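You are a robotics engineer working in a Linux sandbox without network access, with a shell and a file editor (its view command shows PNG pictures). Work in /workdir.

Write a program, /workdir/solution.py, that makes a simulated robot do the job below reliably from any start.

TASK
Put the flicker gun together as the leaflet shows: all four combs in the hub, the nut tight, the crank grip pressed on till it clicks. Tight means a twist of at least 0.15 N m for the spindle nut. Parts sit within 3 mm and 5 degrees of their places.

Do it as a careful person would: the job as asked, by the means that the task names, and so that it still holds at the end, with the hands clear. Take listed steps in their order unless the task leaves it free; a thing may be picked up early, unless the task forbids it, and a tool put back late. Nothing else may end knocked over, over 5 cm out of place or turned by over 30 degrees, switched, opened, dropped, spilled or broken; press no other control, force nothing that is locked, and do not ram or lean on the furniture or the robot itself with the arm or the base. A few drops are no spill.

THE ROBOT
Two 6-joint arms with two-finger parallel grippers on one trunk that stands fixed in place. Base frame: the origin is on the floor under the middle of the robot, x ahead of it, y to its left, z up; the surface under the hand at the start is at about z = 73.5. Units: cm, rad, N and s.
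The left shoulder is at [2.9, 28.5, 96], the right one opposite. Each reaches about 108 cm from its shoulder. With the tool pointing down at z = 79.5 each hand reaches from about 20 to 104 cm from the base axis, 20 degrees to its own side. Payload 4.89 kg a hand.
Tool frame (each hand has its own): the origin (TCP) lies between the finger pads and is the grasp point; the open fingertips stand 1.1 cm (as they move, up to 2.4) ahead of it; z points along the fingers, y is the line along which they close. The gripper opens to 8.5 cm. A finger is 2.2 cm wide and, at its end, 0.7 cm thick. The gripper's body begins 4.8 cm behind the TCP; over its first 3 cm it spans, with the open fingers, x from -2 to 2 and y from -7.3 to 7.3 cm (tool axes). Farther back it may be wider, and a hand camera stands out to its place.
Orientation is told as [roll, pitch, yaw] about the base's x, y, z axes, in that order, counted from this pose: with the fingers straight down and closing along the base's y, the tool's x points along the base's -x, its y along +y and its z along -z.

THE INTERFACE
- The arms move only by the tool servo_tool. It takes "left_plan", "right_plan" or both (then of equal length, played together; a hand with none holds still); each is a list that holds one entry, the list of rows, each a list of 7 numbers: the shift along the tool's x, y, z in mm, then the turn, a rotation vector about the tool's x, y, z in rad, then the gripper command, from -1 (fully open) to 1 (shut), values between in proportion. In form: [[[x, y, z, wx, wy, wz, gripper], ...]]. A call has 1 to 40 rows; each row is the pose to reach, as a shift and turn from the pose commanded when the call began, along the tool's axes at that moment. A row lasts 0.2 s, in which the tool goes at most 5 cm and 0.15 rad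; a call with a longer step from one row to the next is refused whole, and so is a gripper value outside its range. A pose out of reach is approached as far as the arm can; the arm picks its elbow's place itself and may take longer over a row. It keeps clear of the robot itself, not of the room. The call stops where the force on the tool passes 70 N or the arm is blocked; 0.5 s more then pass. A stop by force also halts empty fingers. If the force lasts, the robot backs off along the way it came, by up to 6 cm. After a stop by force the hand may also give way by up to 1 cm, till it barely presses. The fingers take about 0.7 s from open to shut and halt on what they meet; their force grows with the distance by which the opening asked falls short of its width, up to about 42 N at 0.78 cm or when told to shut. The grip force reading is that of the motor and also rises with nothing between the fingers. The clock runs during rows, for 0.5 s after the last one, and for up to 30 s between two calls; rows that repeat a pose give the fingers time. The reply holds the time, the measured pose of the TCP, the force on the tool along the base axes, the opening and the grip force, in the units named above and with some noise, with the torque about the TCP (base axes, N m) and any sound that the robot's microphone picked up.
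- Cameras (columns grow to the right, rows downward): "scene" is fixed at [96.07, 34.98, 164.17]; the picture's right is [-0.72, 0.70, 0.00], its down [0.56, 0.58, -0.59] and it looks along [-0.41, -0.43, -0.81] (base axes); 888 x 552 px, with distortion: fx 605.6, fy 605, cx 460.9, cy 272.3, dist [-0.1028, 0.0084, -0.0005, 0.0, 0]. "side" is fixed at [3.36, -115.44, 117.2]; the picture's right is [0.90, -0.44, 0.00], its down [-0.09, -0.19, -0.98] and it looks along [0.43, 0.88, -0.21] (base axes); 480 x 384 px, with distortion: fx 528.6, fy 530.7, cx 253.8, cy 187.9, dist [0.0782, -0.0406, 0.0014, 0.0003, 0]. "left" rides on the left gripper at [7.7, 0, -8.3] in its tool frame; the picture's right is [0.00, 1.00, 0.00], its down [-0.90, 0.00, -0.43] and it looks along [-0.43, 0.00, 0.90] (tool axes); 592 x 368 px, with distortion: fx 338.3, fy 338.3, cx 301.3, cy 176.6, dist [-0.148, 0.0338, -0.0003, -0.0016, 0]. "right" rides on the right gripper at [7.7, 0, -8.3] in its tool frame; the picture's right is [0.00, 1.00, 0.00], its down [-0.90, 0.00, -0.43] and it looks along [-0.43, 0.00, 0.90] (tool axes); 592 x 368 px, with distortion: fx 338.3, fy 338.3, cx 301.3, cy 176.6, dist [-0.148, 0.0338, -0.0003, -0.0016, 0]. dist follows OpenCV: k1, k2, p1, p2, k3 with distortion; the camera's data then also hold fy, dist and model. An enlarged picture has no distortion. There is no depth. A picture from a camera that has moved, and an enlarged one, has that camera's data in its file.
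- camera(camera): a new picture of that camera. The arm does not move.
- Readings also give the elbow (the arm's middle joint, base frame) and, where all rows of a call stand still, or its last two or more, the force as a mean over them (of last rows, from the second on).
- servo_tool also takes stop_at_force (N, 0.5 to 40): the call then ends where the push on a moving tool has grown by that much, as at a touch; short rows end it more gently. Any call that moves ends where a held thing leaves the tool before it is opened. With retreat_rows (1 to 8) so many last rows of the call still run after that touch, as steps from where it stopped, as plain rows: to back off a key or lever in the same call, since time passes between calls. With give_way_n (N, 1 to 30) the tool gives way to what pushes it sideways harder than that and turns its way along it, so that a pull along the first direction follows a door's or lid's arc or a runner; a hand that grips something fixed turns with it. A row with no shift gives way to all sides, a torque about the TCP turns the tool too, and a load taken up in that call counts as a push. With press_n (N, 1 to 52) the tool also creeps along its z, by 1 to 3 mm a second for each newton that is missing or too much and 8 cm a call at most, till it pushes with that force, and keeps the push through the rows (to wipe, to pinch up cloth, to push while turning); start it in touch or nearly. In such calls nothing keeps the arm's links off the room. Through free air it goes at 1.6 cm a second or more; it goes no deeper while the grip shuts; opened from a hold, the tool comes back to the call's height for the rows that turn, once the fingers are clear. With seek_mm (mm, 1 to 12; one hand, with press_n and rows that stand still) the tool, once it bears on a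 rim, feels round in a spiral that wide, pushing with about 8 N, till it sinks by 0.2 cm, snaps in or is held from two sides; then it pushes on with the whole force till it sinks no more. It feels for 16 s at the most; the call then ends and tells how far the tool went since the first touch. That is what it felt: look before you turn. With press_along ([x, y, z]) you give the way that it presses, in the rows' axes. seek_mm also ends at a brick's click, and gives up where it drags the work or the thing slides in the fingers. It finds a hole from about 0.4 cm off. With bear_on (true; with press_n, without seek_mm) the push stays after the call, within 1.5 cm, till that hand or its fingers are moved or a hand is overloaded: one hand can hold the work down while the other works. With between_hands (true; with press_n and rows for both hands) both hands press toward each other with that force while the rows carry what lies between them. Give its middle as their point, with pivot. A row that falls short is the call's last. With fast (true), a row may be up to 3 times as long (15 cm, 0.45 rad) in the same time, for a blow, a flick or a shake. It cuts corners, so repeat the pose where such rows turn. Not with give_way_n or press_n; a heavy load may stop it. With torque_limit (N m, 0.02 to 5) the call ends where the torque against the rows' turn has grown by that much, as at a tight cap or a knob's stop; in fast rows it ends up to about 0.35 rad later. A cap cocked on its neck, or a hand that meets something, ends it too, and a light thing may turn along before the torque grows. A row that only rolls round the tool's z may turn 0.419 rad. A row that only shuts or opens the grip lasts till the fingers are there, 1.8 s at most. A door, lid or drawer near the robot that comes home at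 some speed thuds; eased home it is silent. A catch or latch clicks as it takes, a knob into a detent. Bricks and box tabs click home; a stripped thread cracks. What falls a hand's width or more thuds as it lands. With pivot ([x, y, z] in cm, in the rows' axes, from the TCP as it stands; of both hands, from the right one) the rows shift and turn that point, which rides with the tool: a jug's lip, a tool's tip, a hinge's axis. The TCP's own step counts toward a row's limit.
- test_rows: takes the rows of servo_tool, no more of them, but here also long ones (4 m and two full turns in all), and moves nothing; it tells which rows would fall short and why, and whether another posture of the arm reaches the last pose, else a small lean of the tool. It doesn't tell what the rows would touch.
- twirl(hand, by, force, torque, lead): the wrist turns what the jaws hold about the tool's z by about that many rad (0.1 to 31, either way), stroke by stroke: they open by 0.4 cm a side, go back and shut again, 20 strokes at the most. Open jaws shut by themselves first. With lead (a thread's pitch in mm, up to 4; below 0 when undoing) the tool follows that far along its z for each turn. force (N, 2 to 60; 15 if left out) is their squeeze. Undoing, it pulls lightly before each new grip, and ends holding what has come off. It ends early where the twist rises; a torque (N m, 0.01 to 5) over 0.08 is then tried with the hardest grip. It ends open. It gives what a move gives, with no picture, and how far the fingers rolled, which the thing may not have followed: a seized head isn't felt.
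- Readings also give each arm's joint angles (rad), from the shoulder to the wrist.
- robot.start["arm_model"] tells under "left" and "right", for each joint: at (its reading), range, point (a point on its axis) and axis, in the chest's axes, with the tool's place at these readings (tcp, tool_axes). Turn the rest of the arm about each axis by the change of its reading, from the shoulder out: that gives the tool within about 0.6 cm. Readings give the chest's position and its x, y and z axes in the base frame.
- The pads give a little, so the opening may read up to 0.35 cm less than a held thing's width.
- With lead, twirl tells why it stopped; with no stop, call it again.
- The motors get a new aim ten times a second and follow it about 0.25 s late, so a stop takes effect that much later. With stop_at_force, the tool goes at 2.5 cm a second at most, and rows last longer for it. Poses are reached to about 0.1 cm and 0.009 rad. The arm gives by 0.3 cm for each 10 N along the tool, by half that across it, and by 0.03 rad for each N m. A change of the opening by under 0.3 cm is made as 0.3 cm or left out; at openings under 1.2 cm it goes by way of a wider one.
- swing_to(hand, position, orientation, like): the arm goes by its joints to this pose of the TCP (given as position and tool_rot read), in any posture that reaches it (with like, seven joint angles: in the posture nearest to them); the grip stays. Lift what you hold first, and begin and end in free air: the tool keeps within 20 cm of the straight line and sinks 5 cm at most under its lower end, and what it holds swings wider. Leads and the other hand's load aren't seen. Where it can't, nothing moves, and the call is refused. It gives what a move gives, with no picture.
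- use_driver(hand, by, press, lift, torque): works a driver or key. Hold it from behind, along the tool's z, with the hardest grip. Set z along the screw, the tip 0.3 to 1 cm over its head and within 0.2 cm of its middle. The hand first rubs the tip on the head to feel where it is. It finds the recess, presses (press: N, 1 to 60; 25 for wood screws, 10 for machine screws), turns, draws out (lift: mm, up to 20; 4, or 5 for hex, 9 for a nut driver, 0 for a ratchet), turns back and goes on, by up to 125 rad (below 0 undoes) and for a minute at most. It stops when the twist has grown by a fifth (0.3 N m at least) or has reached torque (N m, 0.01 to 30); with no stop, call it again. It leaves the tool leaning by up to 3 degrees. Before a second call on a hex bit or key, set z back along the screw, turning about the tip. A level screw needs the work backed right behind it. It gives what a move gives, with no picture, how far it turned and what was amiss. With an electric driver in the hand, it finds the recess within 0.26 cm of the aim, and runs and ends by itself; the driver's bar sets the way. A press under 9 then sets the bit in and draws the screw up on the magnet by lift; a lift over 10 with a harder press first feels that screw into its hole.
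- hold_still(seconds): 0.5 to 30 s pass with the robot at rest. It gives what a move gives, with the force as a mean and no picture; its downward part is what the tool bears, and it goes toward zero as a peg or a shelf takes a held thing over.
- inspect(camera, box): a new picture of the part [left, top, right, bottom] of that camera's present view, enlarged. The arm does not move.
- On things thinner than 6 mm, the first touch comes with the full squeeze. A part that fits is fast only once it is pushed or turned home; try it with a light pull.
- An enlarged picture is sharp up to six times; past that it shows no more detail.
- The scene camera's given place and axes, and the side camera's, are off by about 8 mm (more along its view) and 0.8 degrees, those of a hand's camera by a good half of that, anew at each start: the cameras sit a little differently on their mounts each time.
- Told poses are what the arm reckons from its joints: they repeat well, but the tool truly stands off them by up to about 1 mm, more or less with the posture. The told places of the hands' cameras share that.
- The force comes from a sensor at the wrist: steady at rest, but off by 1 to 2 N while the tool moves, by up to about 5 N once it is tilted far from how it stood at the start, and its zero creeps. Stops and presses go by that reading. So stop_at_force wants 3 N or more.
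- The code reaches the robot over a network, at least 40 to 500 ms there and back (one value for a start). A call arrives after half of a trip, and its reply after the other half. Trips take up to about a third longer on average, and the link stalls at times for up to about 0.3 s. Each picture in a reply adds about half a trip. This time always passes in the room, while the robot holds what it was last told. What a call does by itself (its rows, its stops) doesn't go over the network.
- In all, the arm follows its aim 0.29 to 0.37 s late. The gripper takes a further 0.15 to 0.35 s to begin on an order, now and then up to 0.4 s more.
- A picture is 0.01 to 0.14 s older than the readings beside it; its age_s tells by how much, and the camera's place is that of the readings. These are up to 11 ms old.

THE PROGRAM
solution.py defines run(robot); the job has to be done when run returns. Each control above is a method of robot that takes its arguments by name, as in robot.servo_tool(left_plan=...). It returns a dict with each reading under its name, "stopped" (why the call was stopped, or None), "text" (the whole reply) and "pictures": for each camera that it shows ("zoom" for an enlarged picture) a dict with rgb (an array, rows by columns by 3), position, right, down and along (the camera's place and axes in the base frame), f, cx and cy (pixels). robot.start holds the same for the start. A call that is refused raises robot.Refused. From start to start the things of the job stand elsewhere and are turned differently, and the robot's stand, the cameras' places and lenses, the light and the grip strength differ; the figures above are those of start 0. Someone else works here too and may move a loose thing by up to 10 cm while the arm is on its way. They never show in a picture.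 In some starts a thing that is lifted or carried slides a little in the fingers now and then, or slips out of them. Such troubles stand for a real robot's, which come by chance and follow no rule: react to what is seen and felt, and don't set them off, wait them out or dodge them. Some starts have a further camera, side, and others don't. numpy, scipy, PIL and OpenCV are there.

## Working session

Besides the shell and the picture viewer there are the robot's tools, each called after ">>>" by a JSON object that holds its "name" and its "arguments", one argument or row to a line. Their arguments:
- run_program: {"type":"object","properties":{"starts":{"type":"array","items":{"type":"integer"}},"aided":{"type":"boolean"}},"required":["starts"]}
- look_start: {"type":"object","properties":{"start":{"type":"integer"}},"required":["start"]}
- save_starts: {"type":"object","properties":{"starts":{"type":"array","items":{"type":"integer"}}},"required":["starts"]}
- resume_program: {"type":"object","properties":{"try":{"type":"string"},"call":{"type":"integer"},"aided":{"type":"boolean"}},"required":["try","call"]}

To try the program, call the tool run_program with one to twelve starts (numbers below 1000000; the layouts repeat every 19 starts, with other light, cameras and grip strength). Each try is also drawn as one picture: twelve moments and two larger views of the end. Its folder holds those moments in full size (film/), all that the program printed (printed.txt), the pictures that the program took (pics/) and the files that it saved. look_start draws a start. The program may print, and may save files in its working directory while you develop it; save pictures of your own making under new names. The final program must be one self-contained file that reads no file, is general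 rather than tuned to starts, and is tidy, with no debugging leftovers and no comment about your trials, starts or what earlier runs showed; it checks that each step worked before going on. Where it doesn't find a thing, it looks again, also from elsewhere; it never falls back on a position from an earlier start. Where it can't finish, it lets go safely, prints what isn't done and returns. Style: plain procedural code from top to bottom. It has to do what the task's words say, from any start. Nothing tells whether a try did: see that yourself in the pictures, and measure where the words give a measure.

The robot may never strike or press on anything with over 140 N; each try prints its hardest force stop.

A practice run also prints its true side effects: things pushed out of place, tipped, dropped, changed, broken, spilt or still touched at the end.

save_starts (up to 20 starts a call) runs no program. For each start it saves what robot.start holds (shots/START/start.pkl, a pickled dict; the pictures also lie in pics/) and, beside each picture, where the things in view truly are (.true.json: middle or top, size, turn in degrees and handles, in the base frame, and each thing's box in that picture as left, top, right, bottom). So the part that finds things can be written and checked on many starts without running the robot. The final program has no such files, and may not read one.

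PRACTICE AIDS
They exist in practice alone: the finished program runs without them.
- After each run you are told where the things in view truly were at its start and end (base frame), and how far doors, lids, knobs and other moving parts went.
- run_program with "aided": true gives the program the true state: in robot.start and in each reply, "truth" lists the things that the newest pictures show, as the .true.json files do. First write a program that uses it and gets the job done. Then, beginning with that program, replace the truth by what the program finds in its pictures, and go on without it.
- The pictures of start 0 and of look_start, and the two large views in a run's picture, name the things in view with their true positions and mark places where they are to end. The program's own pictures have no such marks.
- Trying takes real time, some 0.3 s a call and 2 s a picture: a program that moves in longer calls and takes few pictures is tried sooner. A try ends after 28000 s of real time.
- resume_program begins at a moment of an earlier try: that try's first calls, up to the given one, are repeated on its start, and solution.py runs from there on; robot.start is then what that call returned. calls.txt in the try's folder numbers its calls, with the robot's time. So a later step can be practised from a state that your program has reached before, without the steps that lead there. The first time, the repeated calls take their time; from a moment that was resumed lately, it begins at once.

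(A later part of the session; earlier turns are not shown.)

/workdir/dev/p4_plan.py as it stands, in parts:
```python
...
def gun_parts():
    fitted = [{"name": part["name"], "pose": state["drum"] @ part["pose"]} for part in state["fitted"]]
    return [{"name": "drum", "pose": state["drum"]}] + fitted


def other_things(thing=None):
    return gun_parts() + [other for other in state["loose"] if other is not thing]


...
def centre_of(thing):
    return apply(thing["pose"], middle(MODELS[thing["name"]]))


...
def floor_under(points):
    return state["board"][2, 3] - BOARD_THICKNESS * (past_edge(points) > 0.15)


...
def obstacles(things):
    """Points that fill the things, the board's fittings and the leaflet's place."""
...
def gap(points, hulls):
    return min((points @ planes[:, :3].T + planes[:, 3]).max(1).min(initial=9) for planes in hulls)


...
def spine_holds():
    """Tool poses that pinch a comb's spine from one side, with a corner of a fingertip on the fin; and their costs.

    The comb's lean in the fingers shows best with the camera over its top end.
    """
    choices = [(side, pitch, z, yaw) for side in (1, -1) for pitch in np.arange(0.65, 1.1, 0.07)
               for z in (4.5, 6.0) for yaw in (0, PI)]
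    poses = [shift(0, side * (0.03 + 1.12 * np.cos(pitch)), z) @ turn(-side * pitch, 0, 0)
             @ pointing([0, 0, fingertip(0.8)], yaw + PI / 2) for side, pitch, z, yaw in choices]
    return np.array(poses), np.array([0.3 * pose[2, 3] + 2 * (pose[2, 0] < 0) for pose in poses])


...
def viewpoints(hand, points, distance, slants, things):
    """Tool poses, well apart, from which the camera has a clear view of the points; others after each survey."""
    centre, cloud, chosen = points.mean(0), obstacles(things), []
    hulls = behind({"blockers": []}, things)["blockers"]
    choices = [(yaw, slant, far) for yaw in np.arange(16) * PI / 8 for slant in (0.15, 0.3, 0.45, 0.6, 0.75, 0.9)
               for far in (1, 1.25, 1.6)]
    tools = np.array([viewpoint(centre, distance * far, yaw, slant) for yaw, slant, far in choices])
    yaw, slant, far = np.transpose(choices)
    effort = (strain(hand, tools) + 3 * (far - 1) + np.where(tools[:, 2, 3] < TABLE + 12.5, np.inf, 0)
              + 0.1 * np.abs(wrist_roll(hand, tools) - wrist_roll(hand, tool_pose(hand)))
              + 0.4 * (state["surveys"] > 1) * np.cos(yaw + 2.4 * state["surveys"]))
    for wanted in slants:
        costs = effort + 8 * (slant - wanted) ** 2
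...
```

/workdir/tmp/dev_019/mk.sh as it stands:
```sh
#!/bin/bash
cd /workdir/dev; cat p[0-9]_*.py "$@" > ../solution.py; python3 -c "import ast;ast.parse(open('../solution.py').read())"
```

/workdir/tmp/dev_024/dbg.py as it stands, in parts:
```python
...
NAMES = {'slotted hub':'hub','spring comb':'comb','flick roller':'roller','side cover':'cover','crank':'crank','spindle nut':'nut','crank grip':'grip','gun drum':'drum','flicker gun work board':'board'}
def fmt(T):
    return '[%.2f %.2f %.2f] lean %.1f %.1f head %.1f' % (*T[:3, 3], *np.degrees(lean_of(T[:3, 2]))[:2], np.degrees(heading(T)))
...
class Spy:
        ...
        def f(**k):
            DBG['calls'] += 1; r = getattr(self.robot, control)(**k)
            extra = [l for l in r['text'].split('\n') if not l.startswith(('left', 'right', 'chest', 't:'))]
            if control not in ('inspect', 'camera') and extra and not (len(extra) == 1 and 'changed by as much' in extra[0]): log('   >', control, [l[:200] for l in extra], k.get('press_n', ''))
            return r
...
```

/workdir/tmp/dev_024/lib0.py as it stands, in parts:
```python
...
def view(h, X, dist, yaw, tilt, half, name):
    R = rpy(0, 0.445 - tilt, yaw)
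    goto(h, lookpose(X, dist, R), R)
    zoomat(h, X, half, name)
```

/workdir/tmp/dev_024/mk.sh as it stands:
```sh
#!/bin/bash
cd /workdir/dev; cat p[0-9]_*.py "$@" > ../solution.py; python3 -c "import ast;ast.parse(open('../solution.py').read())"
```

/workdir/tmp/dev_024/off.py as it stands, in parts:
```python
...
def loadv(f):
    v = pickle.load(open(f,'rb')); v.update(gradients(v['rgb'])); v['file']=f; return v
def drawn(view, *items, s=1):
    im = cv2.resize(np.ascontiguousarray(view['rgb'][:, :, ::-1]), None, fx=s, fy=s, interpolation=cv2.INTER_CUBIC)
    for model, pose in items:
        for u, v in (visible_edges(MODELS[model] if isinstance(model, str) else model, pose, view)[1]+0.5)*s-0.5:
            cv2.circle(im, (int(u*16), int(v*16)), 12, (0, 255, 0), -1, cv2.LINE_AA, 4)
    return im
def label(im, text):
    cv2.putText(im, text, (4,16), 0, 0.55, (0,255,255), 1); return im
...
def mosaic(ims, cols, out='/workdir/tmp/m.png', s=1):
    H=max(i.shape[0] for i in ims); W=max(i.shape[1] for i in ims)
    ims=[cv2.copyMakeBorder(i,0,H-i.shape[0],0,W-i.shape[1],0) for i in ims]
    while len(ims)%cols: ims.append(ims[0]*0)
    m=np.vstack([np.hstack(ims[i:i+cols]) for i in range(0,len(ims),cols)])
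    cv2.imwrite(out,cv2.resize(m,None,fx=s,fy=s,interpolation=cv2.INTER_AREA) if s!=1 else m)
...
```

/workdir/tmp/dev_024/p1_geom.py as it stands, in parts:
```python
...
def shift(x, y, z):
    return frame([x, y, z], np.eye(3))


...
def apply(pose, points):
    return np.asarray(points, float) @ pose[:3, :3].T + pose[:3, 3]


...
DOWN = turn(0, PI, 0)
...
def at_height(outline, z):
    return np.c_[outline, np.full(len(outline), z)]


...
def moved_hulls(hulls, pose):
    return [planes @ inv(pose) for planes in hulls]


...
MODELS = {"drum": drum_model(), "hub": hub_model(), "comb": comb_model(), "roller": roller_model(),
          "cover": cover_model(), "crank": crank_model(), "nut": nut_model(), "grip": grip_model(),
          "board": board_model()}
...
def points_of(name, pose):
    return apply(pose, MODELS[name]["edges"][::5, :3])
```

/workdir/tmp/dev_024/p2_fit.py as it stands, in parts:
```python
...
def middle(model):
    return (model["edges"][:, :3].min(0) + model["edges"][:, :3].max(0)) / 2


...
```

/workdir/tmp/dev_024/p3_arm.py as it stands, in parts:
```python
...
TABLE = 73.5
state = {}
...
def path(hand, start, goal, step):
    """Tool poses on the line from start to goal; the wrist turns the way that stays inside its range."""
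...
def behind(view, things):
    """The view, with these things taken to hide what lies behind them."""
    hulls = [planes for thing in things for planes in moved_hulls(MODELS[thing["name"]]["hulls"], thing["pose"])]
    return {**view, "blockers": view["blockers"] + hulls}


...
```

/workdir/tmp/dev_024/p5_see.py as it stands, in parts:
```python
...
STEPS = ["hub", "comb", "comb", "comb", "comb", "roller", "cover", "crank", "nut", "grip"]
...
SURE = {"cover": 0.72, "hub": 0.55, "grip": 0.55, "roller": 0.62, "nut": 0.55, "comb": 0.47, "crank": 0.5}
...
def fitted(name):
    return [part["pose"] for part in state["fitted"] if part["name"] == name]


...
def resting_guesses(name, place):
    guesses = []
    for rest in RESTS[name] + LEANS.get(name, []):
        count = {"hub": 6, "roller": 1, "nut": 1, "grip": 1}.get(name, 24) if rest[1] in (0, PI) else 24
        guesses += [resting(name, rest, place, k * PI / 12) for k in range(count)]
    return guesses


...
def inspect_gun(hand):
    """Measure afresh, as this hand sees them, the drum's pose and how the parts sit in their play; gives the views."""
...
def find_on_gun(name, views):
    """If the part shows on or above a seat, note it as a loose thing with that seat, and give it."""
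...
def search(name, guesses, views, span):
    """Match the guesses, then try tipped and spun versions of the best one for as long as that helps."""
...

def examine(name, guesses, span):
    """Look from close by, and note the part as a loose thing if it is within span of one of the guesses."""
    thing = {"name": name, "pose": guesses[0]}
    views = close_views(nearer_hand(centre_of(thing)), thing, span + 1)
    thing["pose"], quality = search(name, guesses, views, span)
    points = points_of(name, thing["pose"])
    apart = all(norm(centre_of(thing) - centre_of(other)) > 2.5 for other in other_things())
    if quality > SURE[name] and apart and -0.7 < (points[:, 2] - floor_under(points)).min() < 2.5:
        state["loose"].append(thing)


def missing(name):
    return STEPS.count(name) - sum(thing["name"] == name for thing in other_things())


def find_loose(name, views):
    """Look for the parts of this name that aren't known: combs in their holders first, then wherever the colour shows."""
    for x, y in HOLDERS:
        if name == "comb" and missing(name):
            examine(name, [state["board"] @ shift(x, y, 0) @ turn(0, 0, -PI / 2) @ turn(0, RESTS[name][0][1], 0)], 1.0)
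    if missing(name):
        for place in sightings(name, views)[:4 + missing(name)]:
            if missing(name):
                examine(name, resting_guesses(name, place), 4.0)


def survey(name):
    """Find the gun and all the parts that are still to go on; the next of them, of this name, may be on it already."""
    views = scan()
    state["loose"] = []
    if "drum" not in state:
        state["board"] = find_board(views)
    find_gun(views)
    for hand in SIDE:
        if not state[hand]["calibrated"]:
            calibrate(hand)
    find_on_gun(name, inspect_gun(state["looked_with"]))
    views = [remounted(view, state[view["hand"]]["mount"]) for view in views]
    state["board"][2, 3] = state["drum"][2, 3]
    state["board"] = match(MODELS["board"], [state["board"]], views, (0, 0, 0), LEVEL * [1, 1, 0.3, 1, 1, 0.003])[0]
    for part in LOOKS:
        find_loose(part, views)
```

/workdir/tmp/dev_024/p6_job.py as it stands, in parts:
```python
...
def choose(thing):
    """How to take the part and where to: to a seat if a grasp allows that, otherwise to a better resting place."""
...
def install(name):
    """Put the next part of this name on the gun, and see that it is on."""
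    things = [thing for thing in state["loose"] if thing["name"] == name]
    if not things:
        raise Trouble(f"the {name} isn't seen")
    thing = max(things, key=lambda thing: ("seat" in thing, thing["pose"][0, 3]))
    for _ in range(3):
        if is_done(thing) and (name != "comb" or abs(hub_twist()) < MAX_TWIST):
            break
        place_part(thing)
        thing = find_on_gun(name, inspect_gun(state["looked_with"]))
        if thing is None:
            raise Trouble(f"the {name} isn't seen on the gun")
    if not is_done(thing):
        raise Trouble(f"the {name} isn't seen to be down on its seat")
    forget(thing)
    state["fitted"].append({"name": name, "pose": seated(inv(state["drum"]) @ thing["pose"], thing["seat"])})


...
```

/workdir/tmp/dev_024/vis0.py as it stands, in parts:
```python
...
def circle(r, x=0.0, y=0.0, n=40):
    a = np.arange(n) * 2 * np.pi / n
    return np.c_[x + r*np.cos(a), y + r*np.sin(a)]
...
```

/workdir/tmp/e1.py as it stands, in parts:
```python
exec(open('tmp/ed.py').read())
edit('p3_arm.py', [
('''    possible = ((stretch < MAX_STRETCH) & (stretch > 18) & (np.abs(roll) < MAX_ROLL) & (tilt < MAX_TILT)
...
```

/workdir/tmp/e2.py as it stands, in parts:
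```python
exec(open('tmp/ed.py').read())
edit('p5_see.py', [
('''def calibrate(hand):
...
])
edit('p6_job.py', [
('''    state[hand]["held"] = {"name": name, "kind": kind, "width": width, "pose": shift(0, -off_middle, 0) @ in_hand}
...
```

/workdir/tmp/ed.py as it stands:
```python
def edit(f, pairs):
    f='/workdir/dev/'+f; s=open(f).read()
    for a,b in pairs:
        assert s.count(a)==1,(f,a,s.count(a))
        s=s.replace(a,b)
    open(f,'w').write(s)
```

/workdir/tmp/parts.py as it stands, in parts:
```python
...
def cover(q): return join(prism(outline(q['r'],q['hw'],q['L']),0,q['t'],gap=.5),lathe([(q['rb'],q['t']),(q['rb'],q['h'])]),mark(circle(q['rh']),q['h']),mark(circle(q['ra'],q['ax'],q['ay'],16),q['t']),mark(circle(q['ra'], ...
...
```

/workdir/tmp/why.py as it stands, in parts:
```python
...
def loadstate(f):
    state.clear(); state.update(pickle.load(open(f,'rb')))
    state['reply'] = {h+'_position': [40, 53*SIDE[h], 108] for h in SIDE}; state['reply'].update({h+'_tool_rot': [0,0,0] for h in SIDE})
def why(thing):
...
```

```bash
cd /workdir; cat > tmp/fallen.py <<'E'
exec(open('/workdir/tmp/why.py').read().split("if __name__")[0])
def candidates(name, views):
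    views, top = [behind(view, gun_parts()) for view in views], 9.2 if fitted("cover") else 0.3
    places = apply(state["drum"], at_height(np.vstack([circle(5, sides=6), [[-9, 0]]]), 0))
    found = [search(name, [shift(0, 0, top) @ guess for guess in resting_guesses(name, place)], views, 3.0) for place in places]
    return sorted(found, key=lambda entry: -entry[1]), views
CASES = [(95, 'hub', 54, 219), (96, 'comb', 60, 249), (97, 'comb', 68, 276), (99, 'comb', 94, 385), (103, 'crank', 110, 422), (104, 'crank', 110, 448), (105, 'nut', 151, 542), (106, 'grip', 128, 475)]
ims = []
for s, name, k, c in CASES:
    d = '/workdir/runs/024_start%d/' % s
    loadstate(d + 'state_c%d.pkl' % c)
    views = [loadv(d + 'v%03d_survey_inspect_gun.pkl' % i) for i in (k, k + 1)]
    t = time.process_time(); found, vs = candidates(name, views)
    print(s, name, 'cpu %.0f' % (time.process_time() - t), [(round(q, 2), apply(p, middle(MODELS[name])).round(1).tolist()) for p, q in found[:3]], [(t['centre'], t['tilt']) for t in views[0]['truth'] if NAMES.get(t['name']) == name and norm(np.array(t['centre'])[:2] - state['drum'][:2, 3]) < 12], flush=True)
    ims += [label(drawn(v, (name, found[0][0])), '%d %s %.2f' % (s, name, found[0][1])) for v in vs]
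mosaic(ims, 4, s=0.7)
E
python3 tmp/fallen.py
```

```text
95 hub cpu 6 [(np.float64(0.84), [61.4, -7.0, 78.9]), (np.float64(0.84), [61.4, -7.0, 78.9]), (np.float64(0.4), [65.9, -0.2, 79.7])] [([61.4, -7.0, 78.9], 0)]
96 comb cpu 13 [(np.float64(0.51), [59.9, 2.9, 79.4]), (np.float64(0.49), [55.7, -1.2, 76.5]), (np.float64(0.46), [73.7, -5.6, 78.3])] [([70.2, -3.7, 79.2], 38)]
97 comb cpu 17 [(np.float64(0.58), [69.1, 11.1, 78.8]), (np.float64(0.52), [68.9, 8.6, 78.3]), (np.float64(0.52), [67.2, 13.7, 78.1])] [([65.7, 16.7, 85.1], 46), ([69.2, 11.0, 78.9], 1)]
99 comb cpu 23 [(np.float64(0.88), [76.2, 10.1, 78.2]), (np.float64(0.67), [77.3, 5.1, 77.3]), (np.float64(0.66), [80.7, 7.4, 78.9])] [([86.0, 14.1, 83.5], 86), ([84.2, 10.9, 78.9], 1), ([80.5, 7.2, 78.9], 1), ([76.7, 11.0, 78.9], 1)]
103 crank cpu 8 [(np.float64(0.73), [75.7, 0.3, 84.7]), (np.float64(0.73), [75.7, 0.3, 84.7]), (np.float64(0.49), [77.7, -1.5, 83.3])] [([75.7, 0.3, 84.7], 0)]
104 crank cpu 8 [(np.float64(0.75), [68.8, 16.7, 84.7]), (np.float64(0.5), [69.7, 13.3, 83.3]), (np.float64(0.46), [64.8, 13.7, 83.5])] [([68.9, 16.6, 84.7], 0)]
105 nut cpu 7 [(np.float64(0.77), [67.4, 3.5, 84.5]), (np.float64(0.76), [67.4, 3.5, 84.5]), (np.float64(0.57), [70.5, 2.9, 83.5])] [([67.4, 3.5, 84.4], 0)]
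106 grip cpu 6 [(np.float64(0.83), [70.7, -2.0, 86.1]), (np.float64(0.83), [70.7, -2.0, 86.1]), (np.float64(0.48), [62.9, 7.1, 83.3])] [([70.7, -2.0, 86.0], 0)]
```

```bash
cd /workdir; cat > tmp/fallen2.py <<'E'
exec(open('/workdir/tmp/fallen.py').read().split("CASES")[0])
for d in sys.argv[1:]:
    files = sorted(glob.glob(d + '/v*_inspect_gun.pkl')); out = []
    seen = set()
    for a, b in zip(files[::2], files[1::2]):
        views = [loadv(a), loadv(b)]; v = views[0]; tag = os.path.basename(a).split('_')[1]
        loadstate(sorted(glob.glob(d + '/state_c*.pkl'), key=lambda f: int(f.split('_c')[-1][:-4]))[-1])
        allfitted = state['fitted']; n = len(v['fitted']) + (tag != 'survey')
        if n >= len(STEPS) or n in seen or STEPS[n] in ('comb', 'cover'): continue
        on = [t for t in v['truth'] if NAMES.get(t['name']) == STEPS[n - 1] and norm(np.array(t['centre'])[:2] - v['drum'][:2, 3]) < 8] if n else [1]
        if not on: continue
        seen.add(n); state.update(fitted=allfitted[:n], drum=v['drum'])
        found, vs = candidates(STEPS[n], views); out.append('%s %.2f' % (STEPS[n], found[0][1]))
    print(d, out, flush=True)
E
(python3 tmp/fallen2.py runs/023_start7[3-8] > tmp/o1.txt &  python3 tmp/fallen2.py runs/023_start79 runs/023_start8? runs/023_start6 runs/023_start12 > tmp/o2.txt; wait); cat tmp/o1.txt tmp/o2.txt
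```

```text
runs/023_start73 ['hub 0.43', 'roller 0.65', 'crank 0.57', 'nut 0.77', 'grip 0.49']
runs/023_start74 ['hub 0.36', 'roller 0.68', 'crank 0.48', 'nut 0.48', 'grip 0.60']
runs/023_start75 ['hub 0.32', 'roller 0.61', 'crank 0.43', 'nut 0.61', 'grip 0.60']
runs/023_start76 ['hub 0.43', 'roller 0.65', 'crank 0.95', 'nut 0.83', 'grip 0.57']
runs/023_start77 ['hub 0.47', 'roller 0.74', 'crank 0.46', 'nut 0.61', 'grip 0.63']
runs/023_start78 ['hub 0.38', 'roller 0.65', 'crank 0.48', 'nut 0.66', 'grip 0.65']
runs/023_start79 ['hub 0.48', 'roller 0.68', 'crank 0.37', 'nut 0.74', 'grip 0.63']
runs/023_start80 ['hub 0.51', 'roller 0.63', 'crank 0.44', 'nut 0.63', 'grip 0.59']
runs/023_start81 ['hub 0.41', 'roller 0.72', 'crank 0.42', 'nut 0.72', 'grip 0.66']
runs/023_start82 ['hub 0.37', 'roller 0.65', 'crank 0.48', 'nut 0.78', 'grip 0.72']
runs/023_start6 ['hub 0.37', 'roller 0.68', 'crank 0.49', 'nut 0.77', 'grip 0.62']
runs/023_start12 ['hub 0.40', 'roller 0.56', 'crank 0.33', 'nut 0.47', 'grip 0.65']
```

```bash
cd /workdir; python3 - <<'E'
s=open('tmp/fallen.py').read()
s=s.replace('''    return sorted(found, key=lambda entry: -entry[1]), views''','''    hulls = behind({"blockers": []}, gun_parts())["blockers"]
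    found = [(pose, quality * (abs(points_of(name, pose)[:, 2].min() - state["drum"][2, 3] - top) < 0.3 and gap(points_of(name, pose), hulls) > -0.25)) for pose, quality in found]
    return sorted(found, key=lambda entry: -entry[1]), views''')
open('tmp/fallen.py','w').write(s)
E
(python3 tmp/fallen2.py runs/023_start7[3-8] > tmp/o1.txt &  python3 tmp/fallen2.py runs/023_start79 runs/023_start8? runs/023_start6 runs/023_start12 > tmp/o2.txt; wait); cat tmp/o1.txt tmp/o2.txt; python3 tmp/fallen.py | cut -c1-200
```

```text
runs/023_start73 ['hub 0.32', 'roller 0.00', 'crank 0.25', 'nut 0.26', 'grip 0.31']
runs/023_start74 ['hub 0.00', 'roller 0.00', 'crank 0.00', 'nut 0.39', 'grip 0.33']
runs/023_start75 ['hub 0.00', 'roller 0.43', 'crank 0.00', 'nut 0.00', 'grip 0.31']
runs/023_start76 ['hub 0.00', 'roller 0.00', 'crank 0.32', 'nut 0.00', 'grip 0.00']
runs/023_start77 ['hub 0.00', 'roller 0.00', 'crank 0.00', 'nut 0.00', 'grip 0.00']
runs/023_start78 ['hub 0.00', 'roller 0.00', 'crank 0.23', 'nut 0.00', 'grip 0.00']
runs/023_start79 ['hub 0.32', 'roller 0.00', 'crank 0.00', 'nut 0.37', 'grip 0.00']
runs/023_start80 ['hub 0.00', 'roller 0.00', 'crank 0.22', 'nut 0.00', 'grip 0.00']
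runs/023_start81 ['hub 0.28', 'roller 0.00', 'crank 0.00', 'nut 0.00', 'grip 0.00']
runs/023_start82 ['hub 0.00', 'roller 0.00', 'crank 0.00', 'nut 0.37', 'grip 0.00']
runs/023_start6 ['hub 0.31', 'roller 0.00', 'crank 0.00', 'nut 0.00', 'grip 0.00']
runs/023_start12 ['hub 0.28', 'roller 0.00', 'crank 0.00', 'nut 0.27', 'grip 0.00']
95 hub cpu 6 [(np.float64(0.84), [61.4, -7.0, 78.9]), (np.float64(0.84), [61.4, -7.0, 78.9]), (np.float64(0.35), [58.9, -6.7, 77.4])] [([61.4, -7.0, 78.9], 0)]
96 comb cpu 14 [(np.float64(0.45), [58.6, -10.3, 77.4]), (np.float64(0.42), [71.1, -5.2, 78.4]), (np.float64(0.4), [70.1, -1.2, 78.1])] [([70.2, -3.7, 79.2], 38)]
97 comb cpu 17 [(np.float64(0.0), [69.1, 11.1, 78.8]), (np.float64(0.0), [67.2, 13.7, 78.1]), (np.float64(0.0), [63.2, 16.2, 75.7])] [([65.7, 16.7, 85.1], 46), ([69.2, 11.0, 78.9], 1)]
99 comb cpu 25 [(np.float64(0.59), [83.8, 12.5, 78.9]), (np.float64(0.0), [82.7, 12.1, 79.3]), (np.float64(0.0), [76.3, 18.1, 77.1])] [([86.0, 14.1, 83.5], 86), ([84.2, 10.9, 78.9], 1), ([80.5, 7.2, 7
103 crank cpu 8 [(np.float64(0.73), [75.7, 0.3, 84.7]), (np.float64(0.73), [75.7, 0.3, 84.7]), (np.float64(0.0), [77.7, -1.5, 83.3])] [([75.7, 0.3, 84.7], 0)]
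104 crank cpu 8 [(np.float64(0.75), [68.8, 16.7, 84.7]), (np.float64(0.45), [65.9, 13.7, 84.7]), (np.float64(0.0), [72.6, 13.7, 83.9])] [([68.9, 16.6, 84.7], 0)]
105 nut cpu 7 [(np.float64(0.77), [67.4, 3.5, 84.5]), (np.float64(0.76), [67.4, 3.5, 84.5]), (np.float64(0.0), [76.3, 0.8, 84.5])] [([67.4, 3.5, 84.4], 0)]
106 grip cpu 6 [(np.float64(0.83), [70.7, -2.0, 86.1]), (np.float64(0.83), [70.7, -2.0, 86.1]), (np.float64(0.0), [65.9, 2.1, 84.1])] [([70.7, -2.0, 86.0], 0)]
```

```bash
cd /workdir; python3 - <<'E'
exec(open('tmp/ed.py').read())
edit('p5_see.py', [
('''def survey(name):
''', '''def find_fallen(name, views):
    """Look for a small part that has come to rest inside the drum or on the cover."""
    views, height = [behind(view, gun_parts()) for view in views], 9.2 if fitted("cover") else 0.3
    for place in apply(state["drum"], at_height(np.vstack([circle(5, sides=6), [-9, 0]]), 0)):
        pose, quality = search(name, [shift(0, 0, height) @ guess for guess in resting_guesses(name, place)], views, 3.0)
        points = points_of(name, pose)
        borne = abs(points[:, 2].min() - state["drum"][2, 3] - height) < 0.3
        if quality > 0.6 and borne and gap(points, hulls_of(gun_parts())) > -0.25:
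            state["loose"].append({"name": name, "pose": pose})
            return


def survey(name):
'''),
('''    find_on_gun(name, inspect_gun(state["looked_with"]))
    views = [rem''', '''    gun_views = inspect_gun(state["looked_with"])
    find_on_gun(name, gun_views)
    views = [rem'''),
('''        find_loose(part, views)
''', '''        find_loose(part, views)
    if missing(name) and name not in ("comb", "cover"):
        find_fallen(name, gun_views)
'''),
])
edit('p3_arm.py', [
('''    hulls = [planes for thing in things for planes in moved_hulls(MODELS[thing["name"]]["hulls"], thing["pose"])]
    return {**view, "blockers": view["blockers"] + hulls}
''', '''    return {**view, "blockers": view["blockers"] + hulls_of(things)}
''')])
edit('p1_geom.py', [
('''    return apply(pose, MODELS[name]["edges"][::5, :3])
''', '''    return apply(pose, MODELS[name]["edges"][::5, :3])


def hulls_of(things):
    return [planes for thing in things for planes in moved_hulls(MODELS[thing["name"]]["hulls"], thing["pose"])]
''')])
edit('p4_plan.py', [
('''    centre, cloud, chosen = points.mean(0), obstacles(things), []
    hulls = behind({"blockers": []}, things)["blockers"]
''', '''    centre, cloud, hulls, chosen = points.mean(0), obstacles(things), hulls_of(things), []
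''')])
E
python3 tmp/why.py runs/024_start97/state_c276.pkl comb; python3 tmp/why.py runs/024_start97/state_c1035.pkl comb;  python3 tmp/why.py runs/024_start99/state_c598.pkl comb; python3 tmp/why.py runs/024_start108/state_c450.pkl grip
python3 - <<'E'
exec(open('/workdir/dev/off.py').read())
ims=[]
for s,k in ((96,60),(97,68),(99,94)):
    for i in (k,k+1): ims.append(label(loadv('/workdir/runs/024_start%d/v%03d_survey_inspect_gun.pkl'%(s,i))['rgb'][:,:,::-1].copy(), str(s)))
mosaic(ims,2,s=0.8)
E
```

```text
comb [66.98 -9.37 74.29] lean 2.4 -0.0 head -89.6 [ 67.  -11.8  78.4]
   comb left 104 reachable 92 free 92 best floor gap 7.57
   comb right 104 reachable 104 free 104 best floor gap 7.57
   comb left 104 reachable 0 free 0 best floor gap -9.00
   comb right 104 reachable 0 free 0 best floor gap -9.00
comb [67.02 -21.33 74.23] lean 2.7 -0.0 head -89.5 [ 67.  -23.8  78.3]
   comb left 104 reachable 52 free 52 best floor gap 7.50
   comb right 104 reachable 104 free 104 best floor gap 7.50
   comb left 104 reachable 0 free 0 best floor gap -9.00
   comb right 104 reachable 0 free 0 best floor gap -9.00
comb [67.01 -9.40 74.32] lean 2.3 -0.1 head -89.8 [ 67.  -11.8  78.4]
   comb left 104 reachable 92 free 92 best floor gap 7.61
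   comb right 104 reachable 104 free 103 best floor gap 7.61
   comb left 104 reachable 0 free 0 best floor gap -9.00
   comb right 104 reachable 0 free 0 best floor gap -9.00
comb [67.07 -21.26 74.36] lean 2.4 -0.2 head -91.3 [ 67.  -23.7  78.5]
   comb left 104 reachable 52 free 52 best floor gap 7.64
   comb right 104 reachable 104 free 104 best floor gap 7.65
   comb left 104 reachable 0 free 0 best floor gap -9.00
   comb right 104 reachable 0 free 0 best floor gap -9.00
comb [67.13 19.61 76.05] lean -20.9 -18.6 head -145.1 [64.  19.8 79.6]
   comb left 104 reachable 104 free 0 best floor gap 7.67
   comb right 104 reachable 48 free 0 best floor gap 7.67
   comb left 104 reachable 0 free 0 best floor gap -9.00
   comb right 104 reachable 0 free 0 best floor gap -9.00
comb [96.56 15.61 79.09] lean 89.7 -1.2 head -48.2 [98.  11.4 77.5]
   comb left 104 reachable 0 free 0 best floor gap -9.00
   comb right 104 reachable 0 free 0 best floor gap -9.00
   comb left 104 reachable 0 free 0 best floor gap -9.00
   comb right 104 reachable 0 free 0 best floor gap -9.00
grip [78.56 -1.37 75.85] lean 85.1 23.5 head -74.6 [79.2 -3.7 75.9]
   grip left 1800 reachable 24 free 0 best floor gap 0.32
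   grip right 1800 reachable 224 free 0 best floor gap 1.61
```

View /workdir/tmp/m.png

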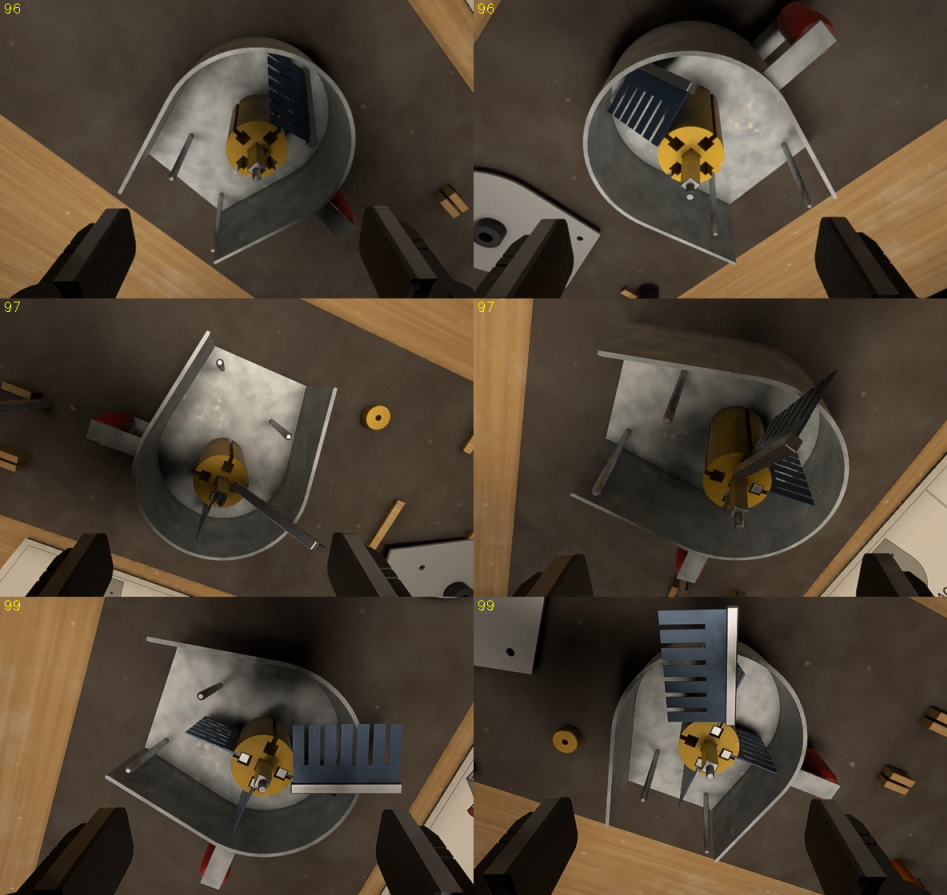

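```bash
cd /workdir; python3 - <<'E'
import re
s=open('dev/p5_see.py').read()
a=s.index('def find_fallen'); b=s.index('def survey(name)')
s=s[:a]+'''def find_fallen(name, views):
    """Look for a part that has come to rest inside the drum or on top of the gun."""
    views, gun = [behind(view, gun_parts()) for view in views], hulls_of(gun_parts())
    namesakes = [other for other in other_things() if other["name"] == name]
    for height in (9.2,) if fitted("cover") else (8.8, 0.3):
        for place in apply(state["drum"], at_height(np.vstack([circle(5, sides=6), [-9, 0]]), 0)):
            guesses = [shift(0, 0, height) @ guess for guess in resting_guesses(name, place)]
            pose, quality = search(name, guesses, views, 3.0)
            thing, points = {"name": name, "pose": pose}, points_of(name, pose)
            borne = abs(points[:, 2].min() - state["drum"][2, 3] - height) < 0.35
            if quality > SURE[name] + 0.13 and borne and gap(points, gun) > -0.25 and is_apart(thing, namesakes):
                state["loose"].append(thing)
                return


'''+s[b:]
open('dev/p5_see.py','w').write(s)
exec(open('tmp/ed.py').read())
edit('p5_see.py', [
('''    if missing(name) and name not in ("comb", "cover"):''', '''    if missing(name):'''),
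('''    apart = all(norm(centre_of(thing) - centre_of(other)) > 2.5 for other in other_things())
    if quality > SURE[name] and apart and -0.7 < (points[:, 2] - floor_under(points)).min() < 2.5:
''', '''    borne = -0.7 < (points[:, 2] - floor_under(points)).min() < 2.5
    if quality > SURE[name] and borne and is_apart(thing, other_things()):
'''),
('''def examine(name, guesses, span):''', '''def is_apart(thing, others):
    return all(norm(centre_of(thing) - centre_of(other)) > 2.5 for other in others)


def examine(name, guesses, span):'''),
])
edit('p4_plan.py', [('for z in (4.5, 6.0) for yaw', 'for z in (3.0, 4.5, 6.0) for yaw'),
('''np.array([0.3 * pose[2, 3] + 2 * (pose[2, 0] < 0) for pose in poses])''', '''np.array([0.3 * pose[2, 3] + 2 * (pose[2, 0] < 0) + 2 * (pose[2, 3] < 4) for pose in poses])''')])
edit('p6_job.py', [('''    thing = max(things, key=lambda thing: ("seat" in thing, thing["pose"][0, 3]))
''', '''    thing = max(things, key=lambda thing: ("seat" in thing, centre_of(thing)[2] > TABLE + 8, thing["pose"][0, 3]))
''')])
E
cat > tmp/fallen3.py <<'E'
exec(open('/workdir/tmp/why.py').read().split("if __name__")[0])
CASES = [(95, 'hub', 54, 219), (96, 'comb', 60, 249), (97, 'comb', 68, 276), (99, 'comb', 94, 385), (99, 'comb', 137, 385), (99, 'comb', 178, 385), (103, 'crank', 110, 422), (104, 'crank', 110, 448), (105, 'nut', 151, 542), (106, 'grip', 128, 475)]
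for s, name, k, c in CASES:
    d = '/workdir/runs/024_start%d/' % s
    loadstate(d + 'state_c%d.pkl' % c); n = len(state['loose'])
    views = [loadv(d + 'v%03d_survey_inspect_gun.pkl' % i) for i in (k, k + 1)]
    t = time.process_time(); find_fallen(name, views)
    print(s, name, 'cpu %.0f' % (time.process_time() - t), [centre_of(t).round(1) for t in state['loose'][n:]], [(t['centre'], t['tilt']) for t in views[0]['truth'] if NAMES.get(t['name']) == name and norm(np.array(t['centre'])[:2] - state['drum'][:2, 3]) < 12][:1], flush=True)
    for t in state['loose'][n:]:
        try: r = choose(t); print('    ', 'direct' if 'seat' in r else 'relay', r['hand'], r['kind'], 'cost %.1f' % r['cost'], fmt(r['grasp'] @ DOWN))
        except Trouble as e: print('    ', e); why(t)
E
cat > tmp/fallen4.py <<'E'
exec(open('/workdir/tmp/why.py').read().split("if __name__")[0])
for d in sys.argv[1:]:
    files = sorted(glob.glob(d + '/v*_inspect_gun.pkl')); out = []; seen = set()
    for a, b in zip(files[::2], files[1::2]):
        views = [loadv(a), loadv(b)]; v = views[0]; tag = os.path.basename(a).split('_')[1]
        loadstate(sorted(glob.glob(d + '/state_c*.pkl'), key=lambda f: int(f.split('_c')[-1][:-4]))[-1])
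        allfitted = state['fitted']; n = len(v['fitted']) + (tag != 'survey')
        if n >= len(STEPS) or n in seen: continue
        on = [t for t in v['truth'] if NAMES.get(t['name']) == STEPS[n - 1] and norm(np.array(t['centre'])[:2] - v['drum'][:2, 3]) < 8] if n else []
        if n and len(on) < STEPS[:n].count(STEPS[n - 1]): continue
        seen.add(n); state.update(fitted=allfitted[:n], drum=v['drum'], loose=[])
        find_fallen(STEPS[n], views); out.append('%s %d' % (STEPS[n], len(state['loose'])))
    print(d, out, flush=True)
E
(python3 tmp/fallen3.py > tmp/o1.txt & timeout 560 python3 tmp/fallen4.py runs/023_start7[3-4] > tmp/o2.txt; wait); cat tmp/o1.txt tmp/o2.txt
```

```text
95 hub cpu 7 [array([61.4, -7. , 78.9])] [([61.4, -7.0, 78.9], 0)]
     direct right hub cost 0.8 [0.08 0.11 8.81] lean -4.2 3.0 head 53.9
96 comb cpu 24 [] [([70.2, -3.7, 79.2], 38)]
97 comb cpu 32 [] [([65.7, 16.7, 85.1], 46)]
99 comb cpu 46 [] [([86.0, 14.1, 83.5], 86)]
99 comb cpu 3 [array([86. , 14. , 83.5])] [([86.0, 14.1, 83.5], 86)]
     relay left spine cost 5.8 [0.00 -2.68 4.48] lean 53.3 0.0 head -90.0
99 comb cpu 3 [array([86. , 14. , 83.5])] [([86.0, 14.1, 83.5], 86)]
     relay left spine cost 5.7 [0.00 -2.68 4.48] lean 53.3 0.0 head -90.0
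103 crank cpu 3 [array([75.7,  0.3, 84.7])] [([75.7, 0.3, 84.7], 0)]
     no grasp on the crank is within reach
crank [72.91 -0.54 83.57] lean -0.3 -0.2 head 17.2 [75.7  0.3 84.7]
   crank left 38 reachable 38 free 0 best floor gap 10.95
   crank right 38 reachable 19 free 0 best floor gap 10.95
104 crank cpu 4 [array([68.8, 16.7, 84.7])] [([68.9, 16.6, 84.7], 0)]
     direct left crank cost 1.0 [-0.00 0.00 2.71] lean 0.0 -0.0 head 0.0
105 nut cpu 2 [array([67.4,  3.5, 84.5])] [([67.4, 3.5, 84.4], 0)]
     direct left nut cost 0.3 [-0.00 0.00 2.87] lean -0.0 -0.0 head -31.8
106 grip cpu 1 [array([70.7, -2. , 86.1])] [([70.7, -2.0, 86.0], 0)]
     direct right grip cost 0.3 [-0.02 0.11 4.97] lean -5.1 -1.0 head 101.4
runs/023_start73 ['hub 0', 'comb 0', 'comb 0', 'comb 0', 'comb 0', 'roller 0', 'cover 0', 'crank 0', 'nut 0', 'grip 0']
runs/023_start74 ['hub 0', 'comb 0', 'comb 0', 'comb 0', 'comb 0', 'roller 0', 'cover 0', 'crank 0', 'nut 0', 'grip 0']
```

```bash
cd /workdir; dev/mk.sh dbg.py t9.py; awk 'length > 120 {print FILENAME": "FNR": "length}' dev/p*.py
```

```text
dev/p5_see.py: 285: 121
dev/p5_see.py: 287: 123
dev/p5_see.py: 337: 122
dev/p6_job.py: 151: 125
```

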